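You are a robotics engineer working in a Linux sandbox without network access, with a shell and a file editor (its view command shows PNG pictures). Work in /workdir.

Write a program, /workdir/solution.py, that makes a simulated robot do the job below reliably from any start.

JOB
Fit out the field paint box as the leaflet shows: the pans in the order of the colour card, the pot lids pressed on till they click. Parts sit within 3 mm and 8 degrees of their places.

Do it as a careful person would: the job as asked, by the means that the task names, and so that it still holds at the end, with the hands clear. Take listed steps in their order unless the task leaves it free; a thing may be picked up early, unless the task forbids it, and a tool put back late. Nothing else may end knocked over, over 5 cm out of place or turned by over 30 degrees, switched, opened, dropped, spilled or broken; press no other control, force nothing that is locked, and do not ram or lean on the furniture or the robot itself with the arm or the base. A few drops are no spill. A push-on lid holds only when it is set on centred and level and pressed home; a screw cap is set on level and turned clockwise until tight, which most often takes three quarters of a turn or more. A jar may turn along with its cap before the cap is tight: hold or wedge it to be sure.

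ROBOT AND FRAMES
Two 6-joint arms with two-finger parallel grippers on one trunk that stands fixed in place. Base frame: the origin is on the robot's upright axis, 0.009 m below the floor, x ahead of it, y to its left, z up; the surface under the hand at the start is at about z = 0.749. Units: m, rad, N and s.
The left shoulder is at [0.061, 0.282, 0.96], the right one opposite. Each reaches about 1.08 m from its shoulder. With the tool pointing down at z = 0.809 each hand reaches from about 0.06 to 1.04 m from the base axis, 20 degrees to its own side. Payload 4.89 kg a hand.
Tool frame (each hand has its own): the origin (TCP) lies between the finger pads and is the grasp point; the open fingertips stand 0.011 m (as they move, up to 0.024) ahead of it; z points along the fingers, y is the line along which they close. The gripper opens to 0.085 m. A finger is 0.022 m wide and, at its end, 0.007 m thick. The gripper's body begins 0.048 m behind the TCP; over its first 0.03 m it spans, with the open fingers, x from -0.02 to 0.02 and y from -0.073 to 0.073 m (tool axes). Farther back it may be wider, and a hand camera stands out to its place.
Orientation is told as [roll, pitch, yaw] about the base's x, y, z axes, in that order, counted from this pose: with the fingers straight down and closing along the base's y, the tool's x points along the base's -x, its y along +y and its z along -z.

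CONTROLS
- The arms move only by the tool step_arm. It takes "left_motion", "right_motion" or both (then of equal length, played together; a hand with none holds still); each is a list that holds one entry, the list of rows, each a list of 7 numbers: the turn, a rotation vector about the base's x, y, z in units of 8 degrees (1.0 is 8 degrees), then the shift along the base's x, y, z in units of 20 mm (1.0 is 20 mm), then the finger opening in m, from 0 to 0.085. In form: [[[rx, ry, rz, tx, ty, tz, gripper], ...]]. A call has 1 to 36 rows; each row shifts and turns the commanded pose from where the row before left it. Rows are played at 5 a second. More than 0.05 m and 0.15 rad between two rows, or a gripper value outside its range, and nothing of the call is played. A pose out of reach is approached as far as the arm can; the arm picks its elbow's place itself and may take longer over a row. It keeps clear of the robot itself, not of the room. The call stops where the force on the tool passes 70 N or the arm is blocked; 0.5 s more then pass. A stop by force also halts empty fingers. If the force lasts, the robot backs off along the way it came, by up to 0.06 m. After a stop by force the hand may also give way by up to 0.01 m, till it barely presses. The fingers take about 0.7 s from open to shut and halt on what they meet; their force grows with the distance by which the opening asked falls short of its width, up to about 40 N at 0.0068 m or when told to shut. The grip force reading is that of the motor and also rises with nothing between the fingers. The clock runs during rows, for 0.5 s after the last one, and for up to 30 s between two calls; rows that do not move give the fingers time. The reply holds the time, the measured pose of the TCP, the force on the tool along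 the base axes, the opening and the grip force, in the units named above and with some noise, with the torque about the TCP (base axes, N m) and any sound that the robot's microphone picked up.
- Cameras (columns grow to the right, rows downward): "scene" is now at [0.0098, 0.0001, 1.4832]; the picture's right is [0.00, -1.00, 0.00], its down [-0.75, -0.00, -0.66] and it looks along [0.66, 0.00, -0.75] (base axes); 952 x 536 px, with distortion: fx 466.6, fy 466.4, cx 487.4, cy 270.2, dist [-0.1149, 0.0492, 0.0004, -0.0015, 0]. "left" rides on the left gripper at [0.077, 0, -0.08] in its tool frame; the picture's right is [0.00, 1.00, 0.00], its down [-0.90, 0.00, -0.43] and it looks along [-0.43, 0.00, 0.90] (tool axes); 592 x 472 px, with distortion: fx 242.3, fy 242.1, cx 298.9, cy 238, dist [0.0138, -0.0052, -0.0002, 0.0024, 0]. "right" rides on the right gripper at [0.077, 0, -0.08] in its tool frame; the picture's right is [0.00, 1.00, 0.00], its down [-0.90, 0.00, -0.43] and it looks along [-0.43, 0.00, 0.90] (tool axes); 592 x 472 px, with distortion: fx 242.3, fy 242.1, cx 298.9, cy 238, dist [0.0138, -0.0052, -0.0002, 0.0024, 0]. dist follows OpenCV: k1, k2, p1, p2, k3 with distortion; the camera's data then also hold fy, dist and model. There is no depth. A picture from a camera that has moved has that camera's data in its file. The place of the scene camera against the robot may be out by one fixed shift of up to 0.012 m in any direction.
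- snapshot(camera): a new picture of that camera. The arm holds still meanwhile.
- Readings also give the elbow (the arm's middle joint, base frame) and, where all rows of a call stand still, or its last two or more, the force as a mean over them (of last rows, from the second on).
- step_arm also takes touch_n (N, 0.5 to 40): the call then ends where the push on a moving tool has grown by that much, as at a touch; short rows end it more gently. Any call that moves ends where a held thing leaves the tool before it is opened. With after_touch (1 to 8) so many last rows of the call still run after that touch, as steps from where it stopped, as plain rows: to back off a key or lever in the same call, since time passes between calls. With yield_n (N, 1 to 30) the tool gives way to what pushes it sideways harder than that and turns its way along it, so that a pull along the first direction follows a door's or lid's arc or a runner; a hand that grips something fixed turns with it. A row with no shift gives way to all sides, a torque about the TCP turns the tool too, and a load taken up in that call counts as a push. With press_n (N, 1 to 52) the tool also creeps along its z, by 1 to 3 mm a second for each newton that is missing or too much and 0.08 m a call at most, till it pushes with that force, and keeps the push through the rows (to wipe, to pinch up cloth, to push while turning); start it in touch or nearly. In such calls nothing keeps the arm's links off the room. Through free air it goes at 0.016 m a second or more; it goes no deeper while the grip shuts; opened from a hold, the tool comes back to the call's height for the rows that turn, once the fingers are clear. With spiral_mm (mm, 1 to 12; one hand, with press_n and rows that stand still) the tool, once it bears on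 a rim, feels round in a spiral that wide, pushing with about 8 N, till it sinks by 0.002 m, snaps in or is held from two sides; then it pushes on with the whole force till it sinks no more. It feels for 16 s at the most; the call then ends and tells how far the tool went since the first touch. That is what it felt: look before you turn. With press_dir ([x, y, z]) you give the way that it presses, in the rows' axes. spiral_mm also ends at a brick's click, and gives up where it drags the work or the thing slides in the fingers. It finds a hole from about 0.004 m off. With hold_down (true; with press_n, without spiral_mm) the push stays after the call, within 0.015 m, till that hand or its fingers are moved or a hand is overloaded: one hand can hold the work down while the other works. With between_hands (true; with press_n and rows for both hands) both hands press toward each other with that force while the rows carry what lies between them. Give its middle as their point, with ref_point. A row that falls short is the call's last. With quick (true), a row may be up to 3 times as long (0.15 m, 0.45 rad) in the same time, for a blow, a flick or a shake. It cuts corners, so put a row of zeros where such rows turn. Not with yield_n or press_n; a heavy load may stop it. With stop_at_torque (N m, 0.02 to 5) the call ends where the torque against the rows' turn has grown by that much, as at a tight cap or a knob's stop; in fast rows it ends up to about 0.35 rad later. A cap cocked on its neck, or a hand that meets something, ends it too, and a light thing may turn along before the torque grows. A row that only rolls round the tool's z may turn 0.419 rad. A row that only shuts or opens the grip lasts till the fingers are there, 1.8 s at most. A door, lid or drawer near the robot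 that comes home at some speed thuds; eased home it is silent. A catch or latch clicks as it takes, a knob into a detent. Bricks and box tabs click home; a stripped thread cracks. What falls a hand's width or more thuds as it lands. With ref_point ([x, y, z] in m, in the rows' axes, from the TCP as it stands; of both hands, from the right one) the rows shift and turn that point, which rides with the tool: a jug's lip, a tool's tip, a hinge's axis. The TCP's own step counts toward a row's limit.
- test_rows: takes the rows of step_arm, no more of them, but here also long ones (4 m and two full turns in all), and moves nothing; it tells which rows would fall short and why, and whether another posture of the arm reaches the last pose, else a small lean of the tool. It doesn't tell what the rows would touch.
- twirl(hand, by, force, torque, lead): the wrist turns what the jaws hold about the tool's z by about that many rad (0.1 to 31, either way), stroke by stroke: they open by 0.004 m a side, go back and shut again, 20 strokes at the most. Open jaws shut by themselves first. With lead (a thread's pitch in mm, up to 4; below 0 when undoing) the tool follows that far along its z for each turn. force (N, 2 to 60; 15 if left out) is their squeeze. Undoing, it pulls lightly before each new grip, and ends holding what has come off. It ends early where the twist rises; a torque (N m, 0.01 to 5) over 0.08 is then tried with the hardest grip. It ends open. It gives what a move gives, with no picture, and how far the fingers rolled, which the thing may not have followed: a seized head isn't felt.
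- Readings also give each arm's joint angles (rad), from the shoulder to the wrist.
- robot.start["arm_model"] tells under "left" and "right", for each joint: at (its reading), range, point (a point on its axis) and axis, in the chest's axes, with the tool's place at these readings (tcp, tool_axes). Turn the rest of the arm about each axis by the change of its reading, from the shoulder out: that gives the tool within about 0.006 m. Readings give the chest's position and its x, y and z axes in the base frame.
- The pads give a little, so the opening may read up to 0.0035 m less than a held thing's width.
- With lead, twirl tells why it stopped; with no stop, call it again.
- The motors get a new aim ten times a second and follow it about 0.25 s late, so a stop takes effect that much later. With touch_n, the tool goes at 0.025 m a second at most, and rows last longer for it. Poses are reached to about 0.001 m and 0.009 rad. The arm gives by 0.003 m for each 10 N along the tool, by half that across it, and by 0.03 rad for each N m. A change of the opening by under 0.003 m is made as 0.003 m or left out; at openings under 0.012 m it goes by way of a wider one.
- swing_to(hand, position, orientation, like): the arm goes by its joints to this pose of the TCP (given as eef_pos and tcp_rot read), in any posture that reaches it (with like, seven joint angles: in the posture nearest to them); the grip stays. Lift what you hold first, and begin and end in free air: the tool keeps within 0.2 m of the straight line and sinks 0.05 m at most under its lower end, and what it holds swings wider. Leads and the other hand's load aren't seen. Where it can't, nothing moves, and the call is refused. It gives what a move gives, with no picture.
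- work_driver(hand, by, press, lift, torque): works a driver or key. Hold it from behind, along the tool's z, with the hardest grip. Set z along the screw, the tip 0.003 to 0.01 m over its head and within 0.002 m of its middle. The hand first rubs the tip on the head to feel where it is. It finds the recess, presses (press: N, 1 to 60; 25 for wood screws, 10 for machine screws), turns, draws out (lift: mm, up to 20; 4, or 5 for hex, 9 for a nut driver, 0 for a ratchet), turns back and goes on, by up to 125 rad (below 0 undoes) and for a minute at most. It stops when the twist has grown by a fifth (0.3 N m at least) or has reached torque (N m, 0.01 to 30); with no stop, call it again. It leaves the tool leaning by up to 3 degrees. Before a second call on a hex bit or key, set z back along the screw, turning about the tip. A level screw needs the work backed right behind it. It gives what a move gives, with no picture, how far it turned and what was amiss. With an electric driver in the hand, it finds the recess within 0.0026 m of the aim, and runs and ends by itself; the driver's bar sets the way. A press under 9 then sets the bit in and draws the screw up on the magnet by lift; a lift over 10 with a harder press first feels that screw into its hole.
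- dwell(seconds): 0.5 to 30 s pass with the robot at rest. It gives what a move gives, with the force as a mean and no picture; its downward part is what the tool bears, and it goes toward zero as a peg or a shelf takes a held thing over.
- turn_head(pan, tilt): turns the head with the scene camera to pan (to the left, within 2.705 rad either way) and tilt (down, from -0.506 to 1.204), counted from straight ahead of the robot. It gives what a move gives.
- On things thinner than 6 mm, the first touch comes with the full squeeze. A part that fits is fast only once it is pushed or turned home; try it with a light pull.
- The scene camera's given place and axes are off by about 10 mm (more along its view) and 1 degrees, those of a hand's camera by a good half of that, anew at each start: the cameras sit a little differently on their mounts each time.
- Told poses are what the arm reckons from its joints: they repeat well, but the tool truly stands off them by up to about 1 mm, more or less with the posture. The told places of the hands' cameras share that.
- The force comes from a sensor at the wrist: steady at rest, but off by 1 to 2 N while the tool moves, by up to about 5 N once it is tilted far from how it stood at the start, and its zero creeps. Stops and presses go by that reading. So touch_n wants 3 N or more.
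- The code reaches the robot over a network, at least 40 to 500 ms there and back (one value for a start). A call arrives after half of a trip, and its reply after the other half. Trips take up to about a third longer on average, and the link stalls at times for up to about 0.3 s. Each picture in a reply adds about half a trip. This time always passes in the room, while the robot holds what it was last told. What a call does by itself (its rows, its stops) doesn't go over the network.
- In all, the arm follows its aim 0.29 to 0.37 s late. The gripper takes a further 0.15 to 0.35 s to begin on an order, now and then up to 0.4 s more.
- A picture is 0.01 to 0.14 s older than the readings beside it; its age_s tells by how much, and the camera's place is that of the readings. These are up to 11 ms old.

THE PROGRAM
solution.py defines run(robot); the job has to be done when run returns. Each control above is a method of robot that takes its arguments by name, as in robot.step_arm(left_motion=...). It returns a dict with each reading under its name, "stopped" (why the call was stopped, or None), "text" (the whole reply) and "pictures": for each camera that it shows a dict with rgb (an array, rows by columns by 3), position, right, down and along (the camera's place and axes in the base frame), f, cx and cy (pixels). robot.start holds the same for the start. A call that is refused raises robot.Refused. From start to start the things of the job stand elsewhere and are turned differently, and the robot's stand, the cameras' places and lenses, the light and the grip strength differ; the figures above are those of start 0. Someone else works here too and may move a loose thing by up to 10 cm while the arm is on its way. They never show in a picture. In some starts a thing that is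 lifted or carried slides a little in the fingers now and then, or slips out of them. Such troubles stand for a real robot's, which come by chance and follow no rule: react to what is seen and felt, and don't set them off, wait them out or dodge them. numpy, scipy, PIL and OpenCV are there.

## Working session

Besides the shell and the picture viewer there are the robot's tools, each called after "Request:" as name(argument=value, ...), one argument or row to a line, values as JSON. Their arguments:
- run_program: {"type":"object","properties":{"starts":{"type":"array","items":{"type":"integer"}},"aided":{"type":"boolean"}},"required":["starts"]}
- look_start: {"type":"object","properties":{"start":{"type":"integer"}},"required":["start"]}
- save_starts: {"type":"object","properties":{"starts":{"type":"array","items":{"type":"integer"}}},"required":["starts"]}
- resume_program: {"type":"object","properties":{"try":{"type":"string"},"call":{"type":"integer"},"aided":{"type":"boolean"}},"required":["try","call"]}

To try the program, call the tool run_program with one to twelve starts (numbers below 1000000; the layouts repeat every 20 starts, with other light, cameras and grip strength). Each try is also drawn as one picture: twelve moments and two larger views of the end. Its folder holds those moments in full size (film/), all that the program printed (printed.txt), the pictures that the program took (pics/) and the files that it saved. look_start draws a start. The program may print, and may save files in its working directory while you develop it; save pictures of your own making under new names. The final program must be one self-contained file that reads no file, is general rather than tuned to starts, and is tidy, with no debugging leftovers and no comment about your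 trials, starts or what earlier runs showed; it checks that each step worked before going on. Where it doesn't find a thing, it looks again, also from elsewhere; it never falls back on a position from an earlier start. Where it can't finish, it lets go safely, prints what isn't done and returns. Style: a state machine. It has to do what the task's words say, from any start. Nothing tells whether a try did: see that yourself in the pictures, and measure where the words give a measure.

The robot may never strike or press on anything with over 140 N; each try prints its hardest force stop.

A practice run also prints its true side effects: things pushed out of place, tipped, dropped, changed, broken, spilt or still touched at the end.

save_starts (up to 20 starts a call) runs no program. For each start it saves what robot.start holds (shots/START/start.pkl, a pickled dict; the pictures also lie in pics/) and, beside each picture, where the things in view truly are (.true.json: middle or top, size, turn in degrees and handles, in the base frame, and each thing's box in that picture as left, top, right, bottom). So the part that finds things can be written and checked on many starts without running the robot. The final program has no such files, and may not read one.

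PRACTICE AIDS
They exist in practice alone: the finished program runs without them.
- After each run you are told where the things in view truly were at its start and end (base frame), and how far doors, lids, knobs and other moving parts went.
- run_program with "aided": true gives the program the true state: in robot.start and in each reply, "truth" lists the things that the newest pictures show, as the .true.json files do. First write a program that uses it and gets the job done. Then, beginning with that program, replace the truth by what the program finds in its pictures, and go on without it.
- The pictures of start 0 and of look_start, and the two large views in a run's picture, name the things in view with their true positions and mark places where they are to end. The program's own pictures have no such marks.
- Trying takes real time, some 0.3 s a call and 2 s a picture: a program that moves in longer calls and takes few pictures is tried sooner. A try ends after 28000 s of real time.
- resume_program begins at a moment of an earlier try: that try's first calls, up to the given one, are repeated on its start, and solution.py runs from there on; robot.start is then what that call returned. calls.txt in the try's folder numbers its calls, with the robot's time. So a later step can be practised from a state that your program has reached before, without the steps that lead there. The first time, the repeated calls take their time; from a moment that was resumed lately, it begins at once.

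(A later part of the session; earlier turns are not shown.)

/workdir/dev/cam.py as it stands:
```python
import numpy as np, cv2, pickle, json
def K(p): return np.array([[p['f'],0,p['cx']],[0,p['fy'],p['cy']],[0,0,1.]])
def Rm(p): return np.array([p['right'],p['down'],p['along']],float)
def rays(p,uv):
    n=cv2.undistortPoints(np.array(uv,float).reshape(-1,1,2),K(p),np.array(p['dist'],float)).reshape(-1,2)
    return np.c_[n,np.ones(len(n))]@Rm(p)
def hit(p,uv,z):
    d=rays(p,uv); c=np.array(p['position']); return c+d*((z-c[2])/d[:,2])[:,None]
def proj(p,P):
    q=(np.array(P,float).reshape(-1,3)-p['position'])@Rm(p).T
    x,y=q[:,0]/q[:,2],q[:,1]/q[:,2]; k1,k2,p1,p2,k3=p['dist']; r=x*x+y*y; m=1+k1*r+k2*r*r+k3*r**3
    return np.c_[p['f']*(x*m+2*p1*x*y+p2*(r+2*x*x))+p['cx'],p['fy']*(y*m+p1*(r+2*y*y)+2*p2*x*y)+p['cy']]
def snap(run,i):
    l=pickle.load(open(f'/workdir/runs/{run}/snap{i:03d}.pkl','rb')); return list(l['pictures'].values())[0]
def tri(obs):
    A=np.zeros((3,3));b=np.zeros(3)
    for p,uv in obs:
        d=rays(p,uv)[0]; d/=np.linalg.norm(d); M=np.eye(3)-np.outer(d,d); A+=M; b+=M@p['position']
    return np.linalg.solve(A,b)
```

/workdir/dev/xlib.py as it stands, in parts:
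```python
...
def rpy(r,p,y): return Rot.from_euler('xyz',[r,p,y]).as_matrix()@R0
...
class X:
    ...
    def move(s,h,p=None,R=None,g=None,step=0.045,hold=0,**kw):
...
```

View /workdir/tmp/a.png

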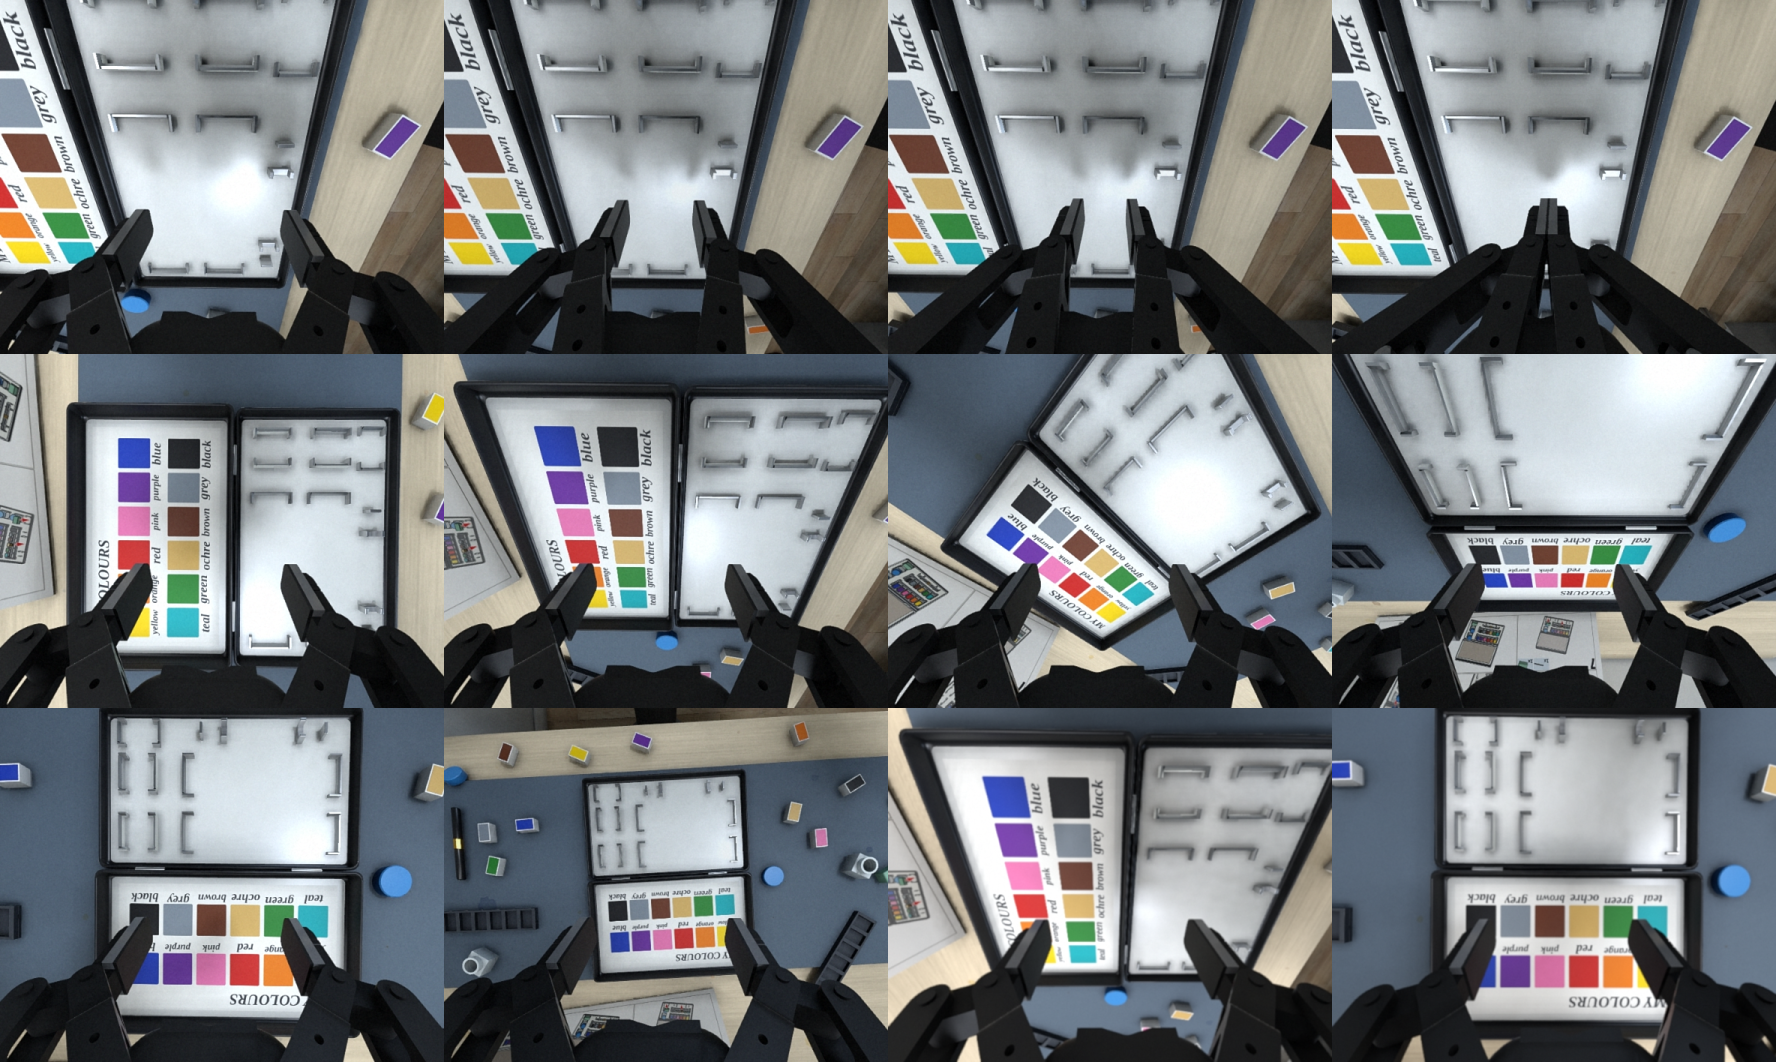

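```bash
cd /workdir; cat > dev/ba.py <<'EOF'
import sys; sys.path.insert(0,'/workdir/dev')
from cam import *
from scipy.optimize import least_squares
from scipy.spatial.transform import Rotation as Rot
np.set_printoptions(suppress=True,linewidth=160,precision=4)
def T(v):
    M=np.eye(4); M[:3,:3]=Rot.from_rotvec(v[3:]).as_matrix(); M[:3,3]=v[:3]; return M
def ap(M,P): return np.asarray(P)@M[:3,:3].T+M[:3,3]
def fixed(p,v,k=(0,0,0,0)):
    M=np.eye(4); u,_,vt=np.linalg.svd(Rm(p).T); M[:3,:3]=u@vt; M[:3,3]=p['position']; M=M@T(v)
    q=dict(p); q.update(position=M[:3,3],right=M[:3,0],down=M[:3,1],along=M[:3,2],f=p['f']+k[0],fy=p['fy']+k[0],cx=p['cx']+k[1],cy=p['cy']+k[2],dist=p['dist']+np.array([k[3],0,0,0,0])); return q
def search(p,u,n,r):
    im=p['rgb'].astype(np.float32); s=np.arange(-r-1,r+1.01,0.5); t=n[:,::-1]*[1,-1]
    pr=0
    for a in (-1,0,1):
        q=(u[:,None]+n[:,None]*s[None,:,None]+a*t[:,None]).astype(np.float32)
        pr=pr+cv2.remap(im,q[...,0],q[...,1],cv2.INTER_CUBIC)/3
    g=np.linalg.norm(pr[:,2:]-pr[:,:-2],axis=2); s=s[1:-1]
    i=g[:,1:-1].argmax(1)+1; k=np.arange(len(i)); a,b,c=g[k,i-1],g[k,i],g[k,i+1]
    ok=(b>=a)&(b>=c)&(b>10)
    return s[i]+0.25*(a-c)/np.minimum(a-2*b+c,-1e-6),ok
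def card(g):
    pu,su,pv,sv=g; P=[];D=[]
    for i in range(6):
        for j in range(2):
            c=np.array([(j-.5)*pv,(i-2.5)*pu,0])
            for t in (-.3,-.1,.1,.3):
                for s in (-.5,.5):
                    P+= [c+[s*sv,t*su,0],c+[t*sv,s*su,0]]; D+=[[0,s*2,0],[-s*2,0,0]]
    return np.array(P),np.array(D,float)
def gmask(ps):
    m=np.max([p['rgb'].max(2) for p in ps],axis=0)<105
    m[:270]=0
    m=cv2.morphologyEx(m.astype(np.uint8),cv2.MORPH_OPEN,np.ones((5,5)))
    return cv2.dilate(m,np.ones((21,21)))>0
if __name__=='__main__':
    V=[(0,snap('006_start0',i)) for i in [0]+list(range(8,18))]+[(0,snap('005_start0',i)) for i in range(11,23)]+[(1,snap('006_start0',i)) for i in range(18,28)]
    masks=[gmask([p for h,p in V if h==k]) for k in (0,1)]
    a,b=snap('006_start0',8),snap('006_start0',17)
    c=[tri([(a,np.array(x)/.75),(b,np.array(y)/.75)]) for x,y in [((118,84),(169,244)),((200,86),(164,194)),((198,284),(289,187))]]
    print(c)
    ex=c[0]-c[1]; ey=c[2]-c[1]; lv,lu=np.linalg.norm(ex),np.linalg.norm(ey); print(lv,lu)
    x=np.r_[(c[0]+c[2])/2,0,-np.arctan2(ex[2],ex[0]),0, lu/5.87,lu/5.87*.87,lv*.61,lv*.39,np.zeros(20)]
    def view(x,h,p): return fixed(p,x[10+6*h:16+6*h],x[22+4*h:26+4*h])
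    # start from patch centres
    obs=[]
    for h,p in V:
        hsv=cv2.cvtColor(p['rgb'],cv2.COLOR_RGB2HSV)
        for (lo,hi,smin),(i,j) in [((22,32,170),(5,1)),((55,72,120),(4,0)),((86,95,150),(5,0)),((110,120,170),(0,1)),((128,142,130),(1,1))]:
            m=((hsv[...,0]>=lo)&(hsv[...,0]<=hi)&(hsv[...,1]>smin)&(hsv[...,2]>90)).astype(np.uint8)
            n,l,st,ce=cv2.connectedComponentsWithStats(m)
            P=np.array([(j-.5)*x[8],(i-2.5)*x[6],0]); u=proj(p,ap(T(x[:6]),P))[0]
            for k in range(1,n):
                if st[k,4]>150 and np.linalg.norm(ce[k]-u)<30 and not masks[h][l==k].any() and 30<u[0]<560 and u[1]>30: obs.append((h,p,P,ce[k]))
    idx=np.r_[0:6,10:22]
    def f0(y):
        z=x.copy(); z[idx]=y[:-1]
        return np.concatenate([proj(view(z,h,p),ap(T(z[:6]),P*y[-1]))[0]-u for h,p,P,u in obs])
    r=least_squares(f0,np.r_[x[idx],1],loss='soft_l1'); x[idx]=r.x[:-1]; x[6:10]*=r.x[-1]; print(len(obs),np.median(abs(r.fun)),x)
    for it,(rad,nf) in enumerate([(3,22),(2,22),(2,22),(2,30),(2,22)]):
        x[nf:]=0
        P,D=card(x[6:10]); M=[]
        for h,p in V:
            q=view(x,h,p); u=proj(q,ap(T(x[:6]),P)); t=proj(q,ap(T(x[:6]),P+D*1e-4))-u; t/=np.linalg.norm(t,axis=1)[:,None]; n=t[:,::-1]*[1,-1]
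            ins=(u[:,0]>6)&(u[:,0]<585)&(u[:,1]>6)&(u[:,1]<465); ui=np.clip(u,0,[591,471]).astype(int)
            d,ok=search(p,u,n,rad); ok&=ins&~masks[h][ui[:,1],ui[:,0]]
            M.append((ok,(u+n*d[:,None])[ok],n[ok]))
        def res(z,bias):
            P,D=card(z[6:10]); W=ap(T(z[:6]),P)
            return [((proj(view(z,h,p),W[ok])-u)*n).sum(1)-bias[h] for (h,p),(ok,u,n) in zip(V,M)]
        r=least_squares(lambda y:np.concatenate(res(np.r_[y[:nf],x[nf:]],y[nf:])),np.r_[x[:nf],0,0],loss='soft_l1',f_scale=0.3,x_scale='jac'); x[:nf]=r.x[:nf]
        print(it,np.median(abs(r.fun)),'card',x[:6],x[6:10]*1000,'\n R',x[10:16],'L',x[16:22],x[22:],r.x[nf:])
    W=ap(T(x[:6]),card(x[6:10])[0]); bias=r.x[22:]
    for (h,p),(ok,u,n) in zip(V,M):
        if ok.sum()<60: continue
        q=view(x,h,p)
        rr=least_squares(lambda y:((proj(q,W[ok]+y/1000)-u)*n).sum(1)-bias[h],np.zeros(3),loss='soft_l1',f_scale=0.3)
        print(h,p['along'],ok.sum(),rr.x.round(2),np.median(abs(rr.fun)).round(3))
    pickle.dump(x,open('/workdir/tmp/ba0.pkl','wb'))
EOF
python3 dev/ba.py
```

```text
[array([ 0.7978, -0.09  ,  0.7887]), array([ 0.7233, -0.1036,  0.7563]), array([0.7227, 0.1034, 0.7836])]
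0.08240782545102798 0.2087282270215395
70 0.30351001667042965 [ 0.7678  0.0094  0.7612  0.0095 -0.0326  0.002   0.0373  0.0324  0.0527  0.0337  0.0044  0.0011 -0.0016 -0.0082  0.0018 -0.0028 -0.0063  0.0009  0.0023
 -0.0066  0.0166  0.0009  0.      0.      0.      0.      0.      0.      0.      0.    ]
0 0.1585724574019673 card [ 0.7679  0.0097  0.7627  0.0016 -0.0008 -0.0044] [37.2235 32.641  54.6151 35.2206] 
 R [ 0.0043  0.0015 -0.0038 -0.0074  0.0024 -0.0045] L [-0.006   0.0016  0.0002 -0.0043  0.0152 -0.0006] [0. 0. 0. 0. 0. 0. 0. 0.] [-0.0672 -0.3305]
1 0.15091280565606724 card [ 0.7679  0.0096  0.7628  0.0015  0.0003 -0.0047] [37.2222 32.691  54.6432 35.2823] 
 R [ 0.0043  0.0015 -0.0039 -0.0074  0.0023 -0.0044] L [-0.006   0.0017  0.0002 -0.0042  0.0152 -0.0005] [0. 0. 0. 0. 0. 0. 0. 0.] [-0.1038 -0.3569]
2 0.15307725968535502 card [ 0.7679  0.0096  0.7628  0.0015  0.0002 -0.0047] [37.224  32.6814 54.6431 35.2703] 
 R [ 0.0043  0.0015 -0.0039 -0.0074  0.0024 -0.0044] L [-0.006   0.0017  0.0001 -0.0042  0.0152 -0.0005] [0. 0. 0. 0. 0. 0. 0. 0.] [-0.0973 -0.3497]
3 0.14066782211664508 card [ 0.768   0.0097  0.7628  0.0015  0.0002 -0.0045] [37.2284 32.665  54.638  35.2394] 
 R [ 0.0042  0.0012 -0.0042 -0.0066  0.0023 -0.0044] L [-0.0059  0.0016  0.0014 -0.0033  0.0144 -0.0006] [ 0.3255 -0.212  -0.4966  0.0003 -1.1615 -0.1702 -0.276  -0.0051] [-0.0906 -0.3247]
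4 0.15275934625822318 card [ 0.7679  0.0096  0.7628  0.0016  0.0003 -0.0047] [37.2249 32.7142 54.6392 35.2999] 
 R [ 0.0043  0.0015 -0.0039 -0.0072  0.0023 -0.0044] L [-0.006   0.0016  0.0001 -0.0043  0.0152 -0.0004] [0. 0. 0. 0. 0. 0. 0. 0.] [-0.1172 -0.3666]
0 [-0.      0.4342 -0.9008] 95 [ 0.11  0.07 -0.22] 0.081
0 [ 0.0022  0.0043 -1.    ] 157 [-0.08  0.21  0.07] 0.09
0 [ 0.0042  0.4312 -0.9022] 159 [-0.11  0.15  0.05] 0.109
0 [ 0.3061  0.3047 -0.9019] 180 [ 0.06 -0.11 -0.18] 0.053
0 [ 0.6488  0.0051 -0.7609] 154 [-0.25  0.03  0.16] 0.108
0 [ 0.008  -0.0047 -1.    ] 137 [-0.04  0.29  0.12] 0.099
0 [-0.0525 -0.0026 -0.9986] 138 [-0.18 -0.08  0.16] 0.113
0 [ 0.3034 -0.3023 -0.9037] 181 [-0.29  0.29  0.15] 0.054
0 [-0.0023 -0.4273 -0.9041] 167 [-0.16  0.03  0.01] 0.11
0 [ 0.0009 -0.01   -0.9999] 165 [-0.02  0.06  0.28] 0.089
0 [ 0.0167  0.0024 -0.9999] 173 [-0.09 -0.25  0.25] 0.09
0 [ 0.0007 -0.4301 -0.9027] 118 [-0.29 -0.15  0.15] 0.064
0 [ 0.0034 -0.7717 -0.636 ] 104 [-0.14 -0.09  0.11] 0.096
0 [ 0.3077 -0.3023 -0.9022] 110 [-0.31  0.26  0.26] 0.093
0 [ 0.5412 -0.5481 -0.6378] 114 [ 0.36  0.13 -0.1 ] 0.121
0 [ 0.4279  0.0019 -0.9038] 122 [-0.19  0.11  0.15] 0.081
0 [ 0.7719  0.0044 -0.6358] 152 [ 0.41 -0.05 -0.09] 0.089
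0 [ 0.3086  0.3035 -0.9015] 103 [ 0.14 -0.3   0.2 ] 0.054
0 [ 0.5465  0.5505 -0.631 ] 113 [ 1.4  -0.13 -0.16] 0.192
0 [ 0.0007  0.4266 -0.9044] 117 [ 0.08  0.16 -0.12] 0.073
0 [ 0.0021  0.7726 -0.6348] 106 [ 0.22  0.35 -0.1 ] 0.093
1 [-0.      0.0125 -0.9999] 154 [ 0.16 -0.1  -0.48] 0.111
1 [ 0.0013  0.4319 -0.9019] 158 [ 0.31 -0.22 -0.63] 0.103
1 [ 0.3052  0.3056 -0.902 ] 179 [ 0.34 -0.01 -0.28] 0.08
1 [ 0.6492  0.0045 -0.7606] 160 [ 0.12  0.03 -0.18] 0.088
1 [ 0.004   0.0028 -1.    ] 134 [ 0.37 -0.03 -0.14] 0.078
1 [-0.0565  0.0025 -0.9984] 132 [ 0.02  0.06 -0.29] 0.102
1 [ 0.3015 -0.3031 -0.9039] 185 [ 0.16 -0.2   0.01] 0.097
1 [-0.0038 -0.4258 -0.9048] 172 [ 0.28 -0.08 -0.2 ] 0.152
1 [ 0.0028 -0.0083 -1.    ] 164 [ 0.08 -0.06 -0.07] 0.123
1 [ 0.0127 -0.0092 -0.9999] 180 [-0.04  0.16 -0.37] 0.093
```

```bash
cd /workdir; cat > dev/rect.py <<'EOF'
from ba import *
x=pickle.load(open('/workdir/tmp/ba0.pkl','rb'))
C=T(np.r_[x[:3],0,0,x[5]])
def RV(run,i,h=0): return fixed(snap(run,i),x[10+6*h:16+6*h])
V=[RV('006_start0',i) for i in [0]+list(range(8,17))]+[RV('005_start0',i) for i in range(11,23)]+[RV('004_start0',i) for i in range(10,15)]
mask=gmask(V)
def rect(p,x0,x1,y0,y1,z,k,F=C):
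    X,Y=np.meshgrid(np.arange(x1,x0,-1/k),np.arange(y1,y0,-1/k),indexing='ij')
    u=proj(p,ap(F,np.stack([X,Y,X*0+z],-1).reshape(-1,3)/1000)).reshape(*X.shape,2).astype(np.float32)
    im=cv2.remap(p['rgb'],u[...,0],u[...,1],cv2.INTER_CUBIC).astype(np.float32)
    m=cv2.remap((~mask).astype(np.uint8),u[...,0],u[...,1],cv2.INTER_NEAREST)
    im[m==0]=np.nan
    return im
def ticks(im,x1,y1,k,st=10):
    im=np.nan_to_num(im).clip(0,255).astype(np.uint8)[:,:,::-1].copy()
    for v in range(-400,400,st):
        r=int((x1-v)*k); c=int((y1-v)*k)
        cv2.line(im,(0,r),(8,r),(0,0,255)); cv2.putText(im,str(v),(9,r+4),0,.35,(0,255,255))
        cv2.line(im,(c,0),(c,8),(0,0,255)); cv2.putText(im,str(v),(c-10,20),0,.35,(0,255,255))
    return im
if __name__=='__main__':
    import warnings; warnings.simplefilter('ignore')
    zs=np.arange(-6,22,0.5); S=[]
    for z in zs:
        ims=np.array([rect(p,-265,-70,-145,145,z,2).mean(2) for p in V])
        g=np.hypot(*np.gradient(ims,axis=(1,2)))
        S.append(np.nanmean(np.sqrt(g),0))
    S=np.array(S); pickle.dump((zs,S),open('/workdir/tmp/sweep.pkl','wb'))
    for name,(a,b,c,d) in dict(railR=(-150,-95,-60,-35),railL=(-210,-95,105,122),pot=(-205,-160,-120,-75),er=(-238,-210,-120,-72),cr=(-238,-210,-15,0),stop=(-238,-210,-38,-25),wall=(-260,-238,0,60),wallR=(-200,-100,-145,-124)).items():
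        s=S[:,(-70-b)*2:(-70-a)*2,(145-d)*2:(145-c)*2]; e=np.nanmean(s**4,axis=(1,2))
        print(name,[(zs[i],round(float(e[i]/e.max()),2)) for i in range(1,len(zs)-1) if e[i]>e[i-1] and e[i]>e[i+1]])
    im=np.nanmedian([rect(p,-265,-70,-145,145,5,5) for p in V],axis=0)
    cv2.imwrite('/workdir/tmp/a.png',ticks(im,-70,145,5))
EOF
cd dev; python3 rect.py
```

```text
railR [(np.float64(2.5), 0.84), (np.float64(6.5), 1.0)]
railL [(np.float64(2.5), 0.83), (np.float64(7.0), 1.0)]
pot [(np.float64(9.5), 1.0), (np.float64(17.0), 0.54)]
er [(np.float64(2.5), 0.85), (np.float64(6.5), 1.0), (np.float64(10.0), 0.79), (np.float64(14.0), 0.72), (np.float64(18.0), 0.73), (np.float64(19.5), 0.73), (np.float64(21.0), 0.73)]
cr [(np.float64(3.0), 0.9), (np.float64(5.5), 1.0), (np.float64(12.0), 0.92)]
stop [(np.float64(2.5), 0.76), (np.float64(6.5), 0.73), (np.float64(11.5), 1.0)]
wall [(np.float64(2.0), 1.0), (np.float64(10.5), 0.27), (np.float64(12.5), 0.29)]
wallR [(np.float64(1.5), 1.0)]
```

View /workdir/tmp/a.png

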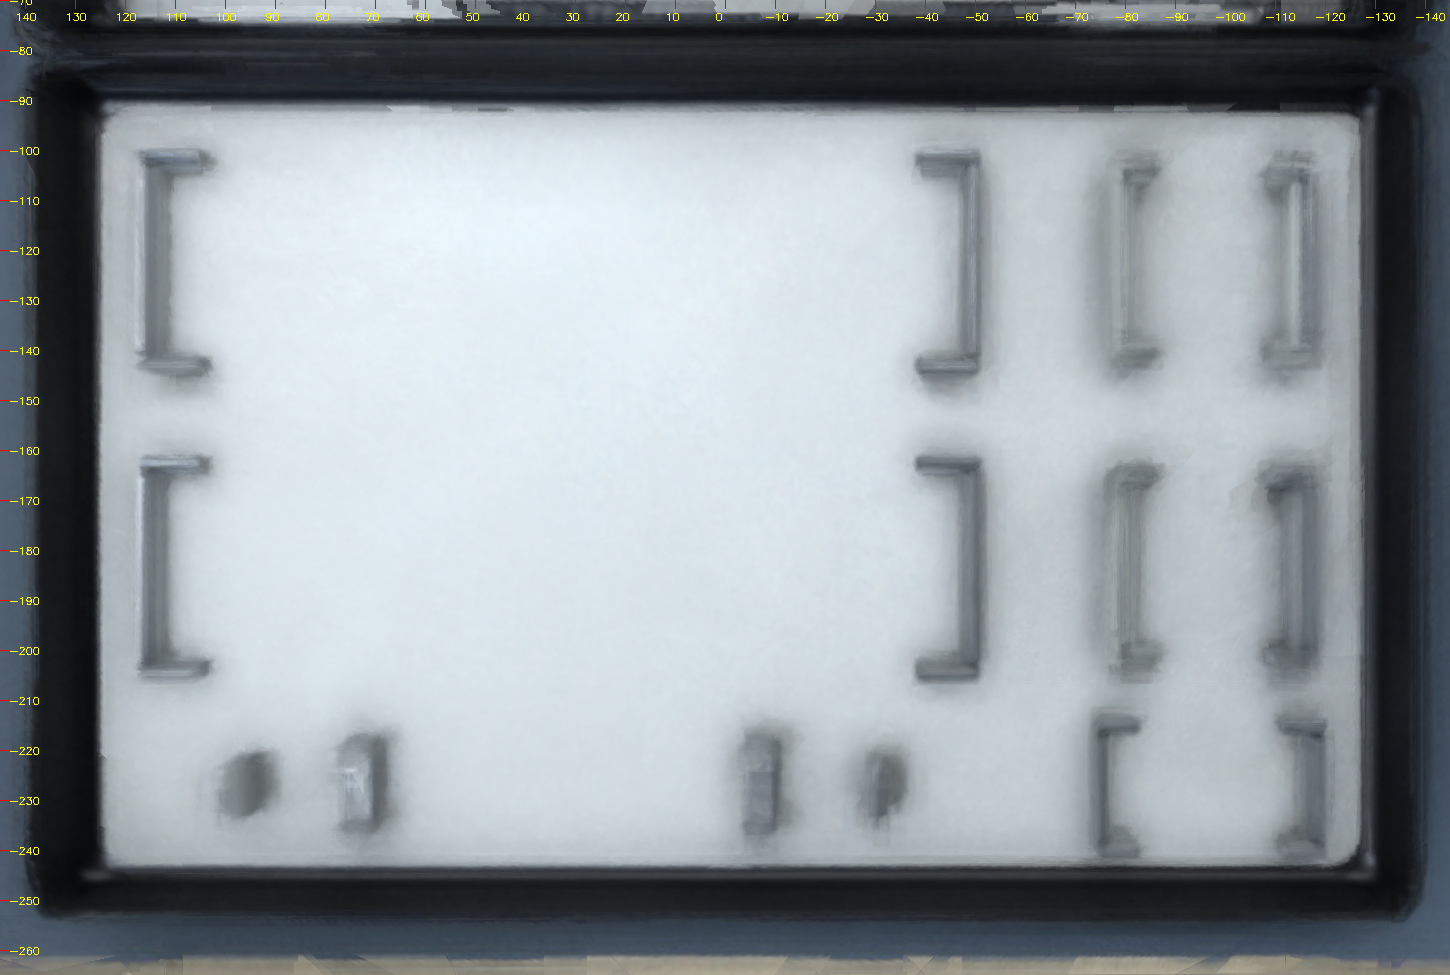

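```bash
cd /workdir/dev; cat > r2.py <<'EOF'
from rect import *
import warnings; warnings.simplefilter('ignore')
def tile(xc,yc,z,k=8,h=30):
    ims=np.array([rect(p,xc-h,xc+h,yc-h,yc+h,z,k) for p in V])
    im=np.nanmean(ims,axis=0); im=im+2*(im-cv2.GaussianBlur(im,(0,0),6))
    return ticks((im-90)*1.7,xc+h,yc+h,k,5)
t=[tile(-122,-45,7),tile(-183,110,7),tile(-122,-97,10),tile(-183,-97,10),tile(-227,-97,7),tile(-227,-18,12)]
cv2.imwrite('/workdir/tmp/a.png',np.vstack([np.hstack(t[:3]),np.hstack(t[3:])]))
def crop(p,P,w=60,h=45,k=4):
    u=proj(p,ap(C,np.array(P)/1000))[0]
    return cv2.resize(cv2.getRectSubPix(p['rgb'],(2*w,2*h),tuple(u))[::-1,::-1,::-1],None,fx=k,fy=k,interpolation=cv2.INTER_CUBIC)
t=[crop(RV('005_start0',i),P) for i,P in [(20,(-227,-18,8)),(12,(-227,85,8)),(16,(-227,-18,8)),(20,(-190,-90,8)),(18,(-205,-97,8)),(12,(-183,110,8))]]
cv2.imwrite('/workdir/tmp/b.png',np.vstack([np.hstack(t[:3]),np.hstack(t[3:])]))
EOF
python3 r2.py
```

```text
(no output)
```

View /workdir/tmp/a.png

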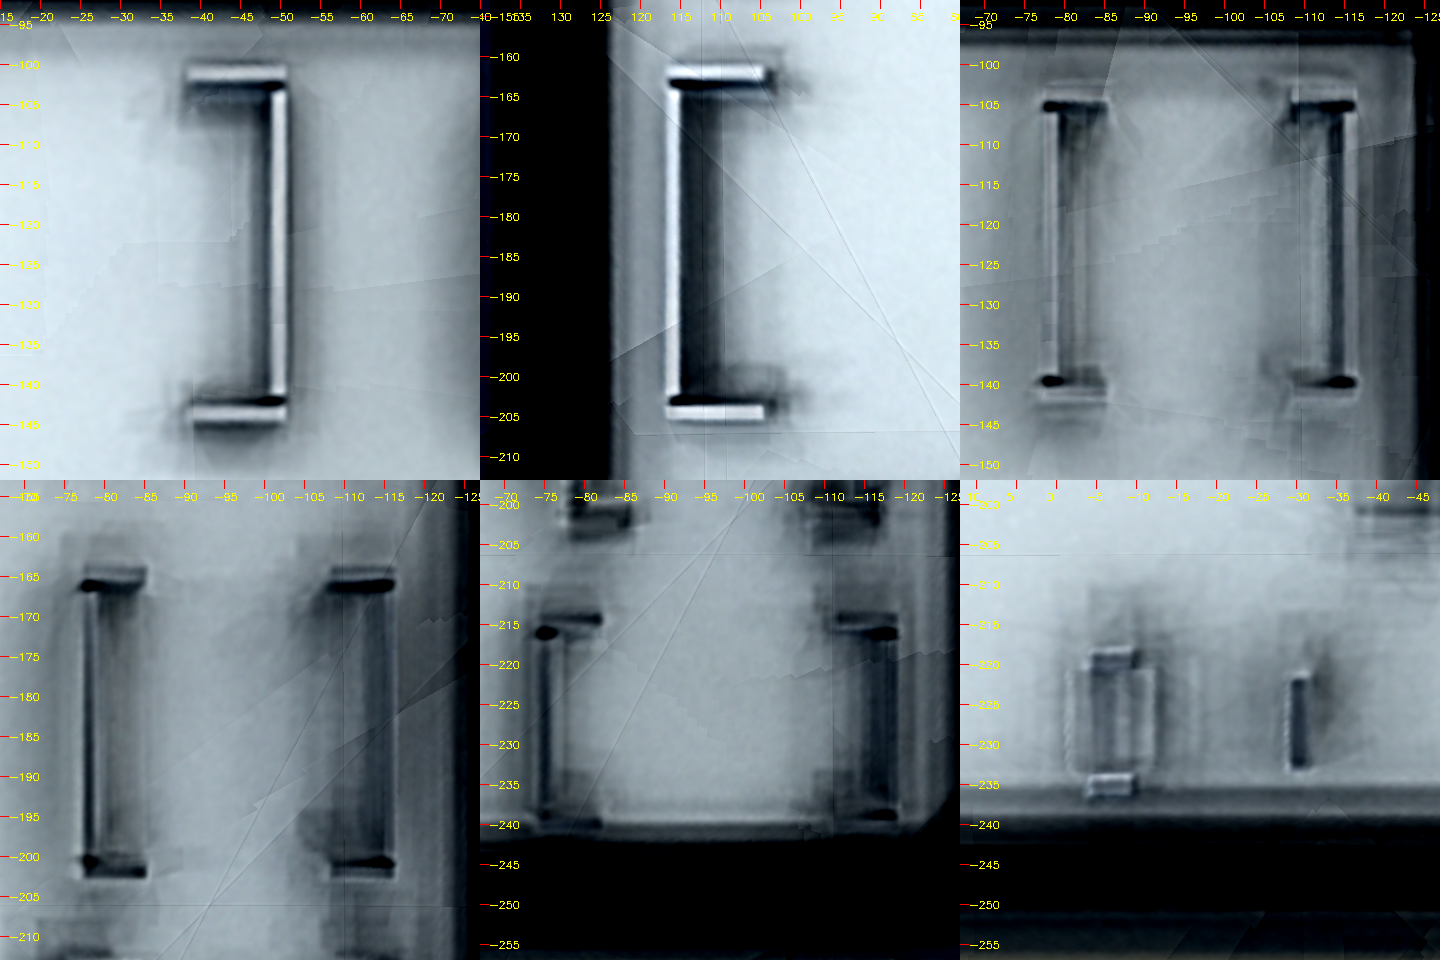

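View /workdir/tmp/b.png

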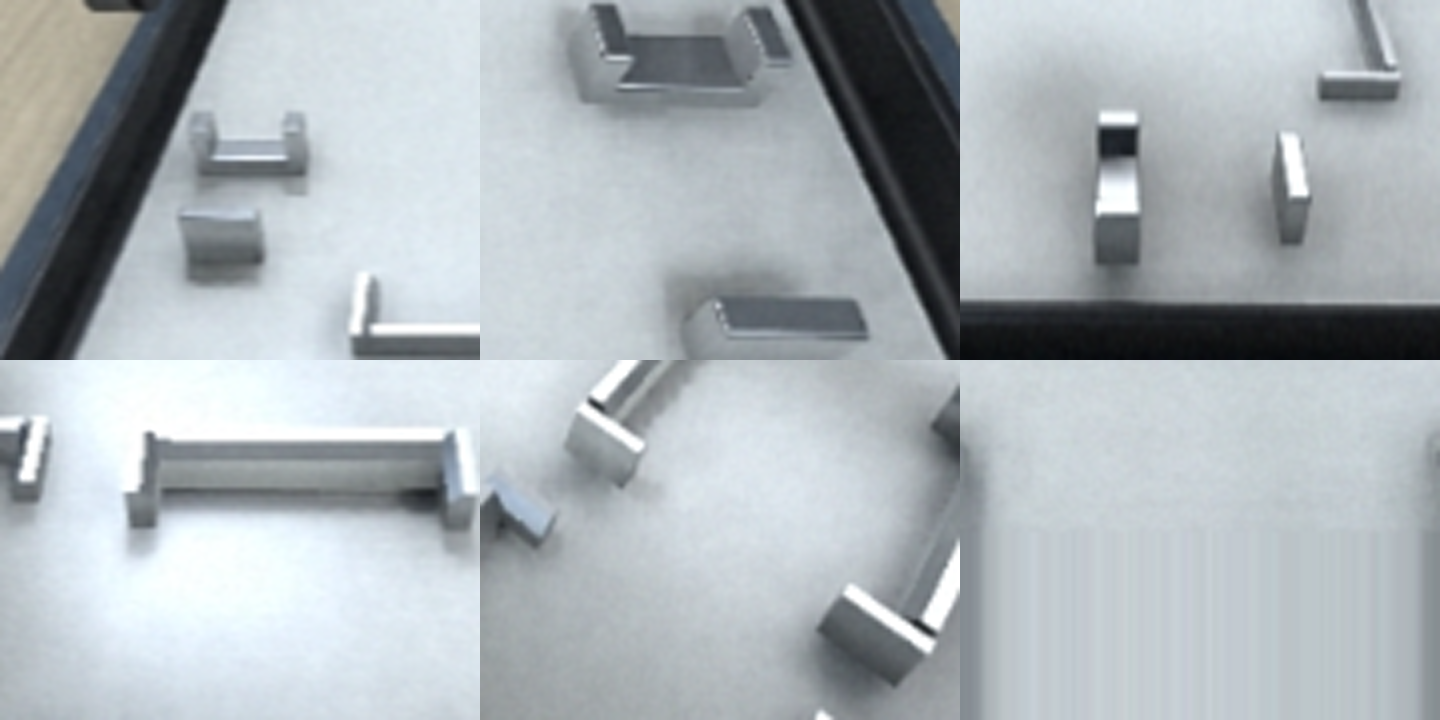

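```bash
cd /workdir; cat > dev/x1.py <<'EOF'
def run(robot):
    x=X(robot)
    x.move('left',[0.6,0.42,1.0])
    x.move('right',[0.6,-0.3,0.92])
    def test(h,p,R):
        w=Rot.from_matrix(R@x.R[h].T).as_rotvec(); d=np.array(p)-x.p[h]
        try: return robot.test_rows(**{h+'_motion':[[list(w/np.radians(8))+list(d/0.02)+[0.05]]]})['text']
        except robot.Refused as e: return 'REF '+str(e)
    t0=time.time()
    for yaw in (-90,0,90):
        for px in (0.22,0.26,0.30,0.34,0.38,0.42,0.87):
            print(yaw,px,[int('every' in test('right',[px,py,0.77],rpy(0,0,np.radians(yaw)))) for py in (-0.5,-0.4,-0.3,-0.2,0,0.2,0.35,0.45)])
    print(test('right',[0.26,-0.4,0.77],rpy(0,0,0)))
    print(test('right',[0.26,0.4,0.77],rpy(0,0,0)))
    for yaw in (-135,-90,-45,0,45,90,135):
        print('yaw',yaw,[int('every' in test('right',[0.55,-0.22,0.78],rpy(0,np.radians(pit),np.radians(yaw)))) for pit in (-40,-25,0,15,25,40,55,65)])
    print(test('right',[0.55,-0.22,0.78],rpy(0,0.9,0)),time.time()-t0)
    def around(h,t,yaws):
        for yaw,pit in yaws:
            R=rpy(0,np.radians(pit),np.radians(yaw))
            x.move(h,np.array(t)-R@[0.012,0,0.036],R,g=0.06,hold=2); x.snap(h)
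        x.move(h,x.p[h]+[0,0,0.03],rpy(0,0,0))
    Y=[(-100,0),(-30,-20),(30,15),(100,-15)]
    for t in [(0.742,-0.305,0.77),(0.81,-0.319,0.79),(0.6,-0.324,0.775),(0.594,-0.293,0.775)]: around('right',t,Y)
    x.move('right',[0.6,0.0,0.86]); around('right',(0.687,0.195,0.785),Y)
    for name,t in [('floor',(0.6,0.03)),('wall',(0.6,-0.119)),('mat',(0.65,-0.2)),('table',(0.45,-0.19))]:
        for g in ((0,0.019,0.03,0.045,0.06) if name=='floor' else (0,)):
            x.move('right',[*t,0.82],rpy(0,0,0),g=g,hold=2)
            print(name,g); l=x.move('right',[*t,0.76],step=0.002,touch_n=4)
            x.move('right',[*t,0.82])
    print(l['text'])
    x.move('right',[0.6,-0.4,1.0])
    x.move('left',[0.7,0.39,0.9])
    around('left',(0.70,0.385,0.785),Y)
    x.move('left',[0.5,0.1,1.05],rpy(0,0,np.pi/2)); x.snap('scene')
EOF
cat dev/xlib.py dev/x1.py > solution.py
```

```text
(no output)
```

Request:
run_program(
  starts=[0],
)

```text
start 0: the program ran to its end; ended at 247 s after 312 calls; force stops 0; side effects: none; picture: runs/008_start0/film.png
truly, at the start (base frame, m): pan rail middle [0.842, 0.298, 0.762], turned -33.0 degrees; pan rail middle [0.742, -0.305, 0.762], turned 89.0 degrees; yellow watercolour pan middle [0.469, -0.132, 0.756], turned 154.0 degrees; orange watercolour pan middle [0.457, 0.245, 0.756], turned 105.0 degrees; red watercolour pan middle [0.573, -0.408, 0.762], turned -128.0 degrees; pink watercolour pan middle [0.638, 0.264, 0.765], turned 92.0 degrees; purple watercolour pan middle [0.454, -0.023, 0.756], turned -24.0 degrees; blue watercolour pan middle [0.586, -0.225, 0.765], turned -178.0 degrees; teal watercolour pan middle [0.577, 0.408, 0.765], turned -138.0 degrees; green watercolour pan middle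 [0.65, -0.283, 0.765], turned 74.0 degrees; beige watercolour pan middle [0.593, 0.222, 0.765], turned -105.0 degrees; brown watercolour pan middle [0.46, -0.255, 0.756], turned -114.0 degrees; grey watercolour pan middle [0.594, -0.293, 0.765], turned -89.0 degrees; black watercolour pan middle [0.553, 0.322, 0.765], turned 29.0 degrees; water pot middle [0.689, 0.326, 0.772], turned -28.0 degrees; water pot middle [0.81, -0.319, 0.772], turned 55.0 degrees
truly, at the end (base frame, m): pan rail middle [0.842, 0.298, 0.762], turned -33.0 degrees; pan rail middle [0.742, -0.305, 0.762], turned 89.0 degrees; yellow watercolour pan middle [0.469, -0.132, 0.756], turned 154.0 degrees; orange watercolour pan middle [0.457, 0.245, 0.756], turned 105.0 degrees; red watercolour pan middle [0.573, -0.408, 0.762], turned -128.0 degrees; pink watercolour pan middle [0.638, 0.264, 0.765], turned 92.0 degrees; purple watercolour pan middle [0.454, -0.023, 0.756], turned -24.0 degrees; blue watercolour pan middle [0.586, -0.225, 0.765], turned -178.0 degrees; teal watercolour pan middle [0.577, 0.408, 0.765], turned -138.0 degrees; green watercolour pan middle [0.65, -0.283, 0.765], turned 74.0 degrees; beige watercolour pan middle [0.593, 0.222, 0.765], turned -105.0 degrees; brown watercolour pan middle [0.46, -0.255, 0.756], turned -114.0 degrees; grey watercolour pan middle [0.594, -0.293, 0.765], turned -89.0 degrees; black watercolour pan middle [0.553, 0.322, 0.765], turned 29.0 degrees; water pot middle [0.689, 0.326, 0.772], turned -28.0 degrees; water pot middle [0.81, -0.319, 0.772], turned 55.0 degrees
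, -0.005] F [-0.6, 0.5, -0.1] w 0.0 28.7 t 212.6 None []
table 0
move right [ 0.45 -0.19  0.76] -> [0.4506, -0.1895, 0.7731] [-0.003, -0.002, -0.005] F [-0.5, 0.7, 1.1] w 0.0 28.3 t 218.5 stopped in row 25 (right hand): the force on the tool changed by as much as was asked; the commanded pose now lies on the row's line, as far along as the tool got []
move right [ 0.45 -0.19  0.82] -> [0.45, -0.1906, 0.8197] [-0.002, -0.003, -0.007] F [-1.0, 0.8, 0.1] w 0.0 28.4 t 219.8 None []
t: 218.5
left_eef_pos: [0.5999, 0.4201, 1.0]
left_tcp_rot: [0.0, 0.0, 0.0]
left_contact_force: [0.1, -0.2, 0.8]
left_wrist_torque: [0.03, 0.0, 0.02]
left_gripper_width: 0.0853
left_gripper_force: 0.0
left_joint angles: [-0.251, 0.133, 0.0, 1.801, 1.934, 1.571, -0.251]
left_elbow: [0.1161, 0.4271, 1.3811]
right_eef_pos: [0.4506, -0.1895, 0.7731]
right_tcp_rot: [-0.003, -0.002, -0.005]
right_contact_force: [-0.5, 0.7, 1.1]
right_wrist_torque: [-0.06, -0.05, 0.0]
right_gripper_width: 0.0
right_gripper_force: 28.3
right_joint angles: [0.236, 0.349, 0.0, 2.293, 2.642, 1.574, 0.241]
right_elbow: [0.2001, -0.3788, 1.3588]
right joints allow a turn about the tool's z of: [2.793, -3.142]
chest position: [0.0002, -0.0002, 0.9598]
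chest axes: [[1.0, 0.0, 0.0], [0.0, 1.0, 0.0], [0.0, 0.0, 1.0]]
head pan, tilt: [0.002, 0.853]
stopped in row 25 (right hand): the force on the tool changed by as much as was asked; the commanded pose now lies on the row's line, as far along as the tool got
move right [ 0.6 -0.4  1. ] -> [0.5997, -0.3998, 1.0001] [-0.002, -0.002, -0.005] F [-1.0, 0.7, -0.3] w 0.0 28.6 t 222.3 None []
move left [0.7  0.39 0.9 ] -> [0.7002, 0.3897, 0.9006] [0.0, 0.002, 0.0] F [-0.5, -0.2, 0.6] w 0.0853 0.1 t 224.0 None []
move left [0.6979 0.3732 0.821 ] -> [0.6972, 0.3735, 0.821] [-0.002, 0.0, -1.744] F [0.0, -0.3, 0.8] w 0.0605 0.0 t 227.9 None []
move left [0.6991 0.3855 0.8229] -> [0.6995, 0.3852, 0.8232] [0.003, -0.353, -0.524] F [0.1, -2.2, -0.2] w 0.0605 0.1 t 231.6 None []
move left [0.7181 0.3955 0.8167] -> [0.7178, 0.3954, 0.8167] [0.002, 0.262, 0.52] F [0.6, 0.7, 1.2] w 0.0605 0.0 t 235.1 None []
move left [0.6996 0.3872 0.8229] -> [0.7002, 0.3871, 0.8226] [-0.002, -0.263, 1.746] F [0.0, 0.3, 0.1] w 0.0605 0.1 t 238.7 None []
move left [0.7002 0.3871 0.8526] -> [0.7003, 0.3866, 0.8528] [0.0, 0.0, 0.002] F [0.3, -0.4, 0.1] w 0.0605 0.1 t 242.7 None []
move left [0.5  0.1  1.05] -> [0.4995, 0.0998, 1.0495] [-0.005, 0.003, 1.571] F [0.1, -0.1, 0.6] w 0.0605 0.1 t 246.0 None []
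```

```bash
cd /workdir; sed -n 3,33p runs/008_start0/printed.txt | cut -c1-260; grep -A1 -E '^(floor|wall|mat|table)' runs/008_start0/printed.txt | grep -v '^--' | cut -c1-200
```

```text
-90 0.22 [0, 0, 0, 0, 0, 0, 0, 0]
-90 0.26 [0, 0, 0, 1, 1, 1, 1, 1]
-90 0.3 [0, 0, 0, 1, 1, 1, 1, 1]
-90 0.34 [1, 1, 1, 1, 1, 1, 1, 1]
-90 0.38 [1, 1, 1, 1, 1, 1, 1, 1]
-90 0.42 [1, 1, 1, 1, 1, 1, 1, 0]
-90 0.87 [1, 1, 1, 1, 1, 0, 0, 0]
0 0.22 [0, 0, 0, 1, 1, 1, 0, 0]
0 0.26 [0, 0, 0, 1, 1, 1, 1, 1]
0 0.3 [0, 0, 0, 1, 1, 1, 1, 1]
0 0.34 [1, 1, 1, 1, 1, 1, 1, 1]
0 0.38 [1, 1, 1, 1, 1, 1, 1, 1]
0 0.42 [1, 1, 1, 1, 1, 1, 1, 0]
0 0.87 [1, 1, 1, 1, 1, 0, 0, 0]
90 0.22 [0, 0, 0, 0, 0, 0, 0, 0]
90 0.26 [0, 0, 0, 1, 1, 1, 1, 1]
90 0.3 [0, 0, 0, 1, 1, 1, 1, 1]
90 0.34 [1, 1, 1, 1, 1, 1, 1, 1]
90 0.38 [1, 1, 1, 1, 1, 1, 1, 1]
90 0.42 [1, 1, 1, 1, 1, 1, 1, 0]
90 0.87 [1, 1, 1, 1, 1, 0, 0, 0]
right hand would fall short: row 1 (row 1: the arm would meet the robot's body; short by 0.071 m and 0.0 rad; another posture of the arm reaches the last pose)
right hand would fall short: row 1 (row 1: the arm would meet the other arm; short by 0.022 m and 0.0 rad; no clear posture reaches the last pose from here; it does with the tool turned by [0.0, 0.262, 0.0] rad about the base axes)
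yaw -135 [1, 1, 1, 1, 1, 1, 1, 1]
yaw -90 [1, 1, 1, 1, 1, 1, 1, 1]
yaw -45 [1, 1, 1, 1, 1, 1, 1, 1]
yaw 0 [1, 1, 1, 1, 1, 1, 1, 1]
yaw 45 [1, 1, 1, 1, 1, 1, 1, 1]
yaw 90 [1, 1, 1, 1, 1, 1, 1, 1]
yaw 135 [1, 1, 1, 1, 1, 1, 1, 0]
every row is in reach 31.56366777420044
floor 0
move right [0.6  0.03 0.76] -> [0.6005, 0.0306, 0.788] [-0.004, -0.002, 0.002] F [-0.8, -0.7, 0.9] w 0.0 31.9 t 164.8 stopped in row 20 (right hand): the force on the tool changed by as much as was as
floor 0.019
move right [0.6  0.03 0.76] -> [0.5997, 0.0304, 0.7885] [0.003, 0.003, 0.002] F [-0.5, 0.4, 0.3] w 0.0189 0.0 t 172.0 stopped in row 19 (right hand): the force on the tool changed by as much as was as
floor 0.03
move right [0.6  0.03 0.76] -> [0.6007, 0.0308, 0.7879] [0.002, 0.001, 0.002] F [-0.6, 0.7, 0.3] w 0.03 0.1 t 179.1 stopped in row 19 (right hand): the force on the tool changed by as much as was aske
floor 0.045
move right [0.6  0.03 0.76] -> [0.6004, 0.0301, 0.7862] [0.002, 0.001, 0.002] F [-0.5, 0.3, 0.8] w 0.0447 0.0 t 186.4 stopped in row 20 (right hand): the force on the tool changed by as much as was as
floor 0.06
move right [0.6  0.03 0.76] -> [0.6009, 0.0305, 0.7834] [-0.003, 0.002, -0.007] F [-1.1, -0.8, 2.3] w 0.0601 0.1 t 194.3 stopped in row 22 (right hand): the force on the tool changed by as much as was
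wall 0
move right [ 0.6   -0.119  0.76 ] -> [0.6006, -0.1189, 0.7981] [-0.004, -0.005, 0.002] F [-0.9, -0.1, 2.0] w 0.0 27.6 t 201.1 stopped in row 14 (right hand): the force on the tool changed by as much a
mat 0
move right [ 0.65 -0.2   0.76] -> [0.6503, -0.2002, 0.7822] [0.003, 0.003, 0.004] F [-1.0, 0.5, 1.3] w 0.0 27.8 t 209.2 stopped in row 22 (right hand): the force on the tool changed by as much as was 
table 0
move right [ 0.45 -0.19  0.76] -> [0.4506, -0.1895, 0.7731] [-0.003, -0.002, -0.005] F [-0.5, 0.7, 1.1] w 0.0 28.3 t 218.5 stopped in row 25 (right hand): the force on the tool changed by as much as w
```

```bash
cd /workdir/dev; cat > r3.py <<'EOF'
from rect import *
Ts=[(0.742,-0.305,0.762),(0.81,-0.319,0.772),(0.6,-0.324,0.764),(0.594,-0.293,0.765),(0.687,0.2,0.765),(0.70,0.385,0.765)]
def crop(p,P,w=66,h=40,k=3):
    u=proj(p,P)[0]
    return cv2.resize(cv2.getRectSubPix(p['rgb'],(2*w,2*h),tuple(u))[::-1,::-1,::-1],None,fx=k,fy=k,interpolation=cv2.INTER_CUBIC)
rows=[]
for j,t in enumerate(Ts[:5]):
    r=np.hstack([crop(RV('008_start0',4*j+i,int(j==5)),t) for i in range(4)])
    if j in(0,2): r=((r/255.)**0.6*255).astype(np.uint8)
    rows.append(r)
cv2.imwrite('/workdir/tmp/a.png',np.vstack(rows))
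cv2.imwrite('/workdir/tmp/b.png',cv2.resize(snap('008_start0',24)['rgb'][60:260,280:520,::-1],None,fx=3,fy=3,interpolation=cv2.INTER_CUBIC))
EOF
python3 r3.py
```

```text
(no output)
```

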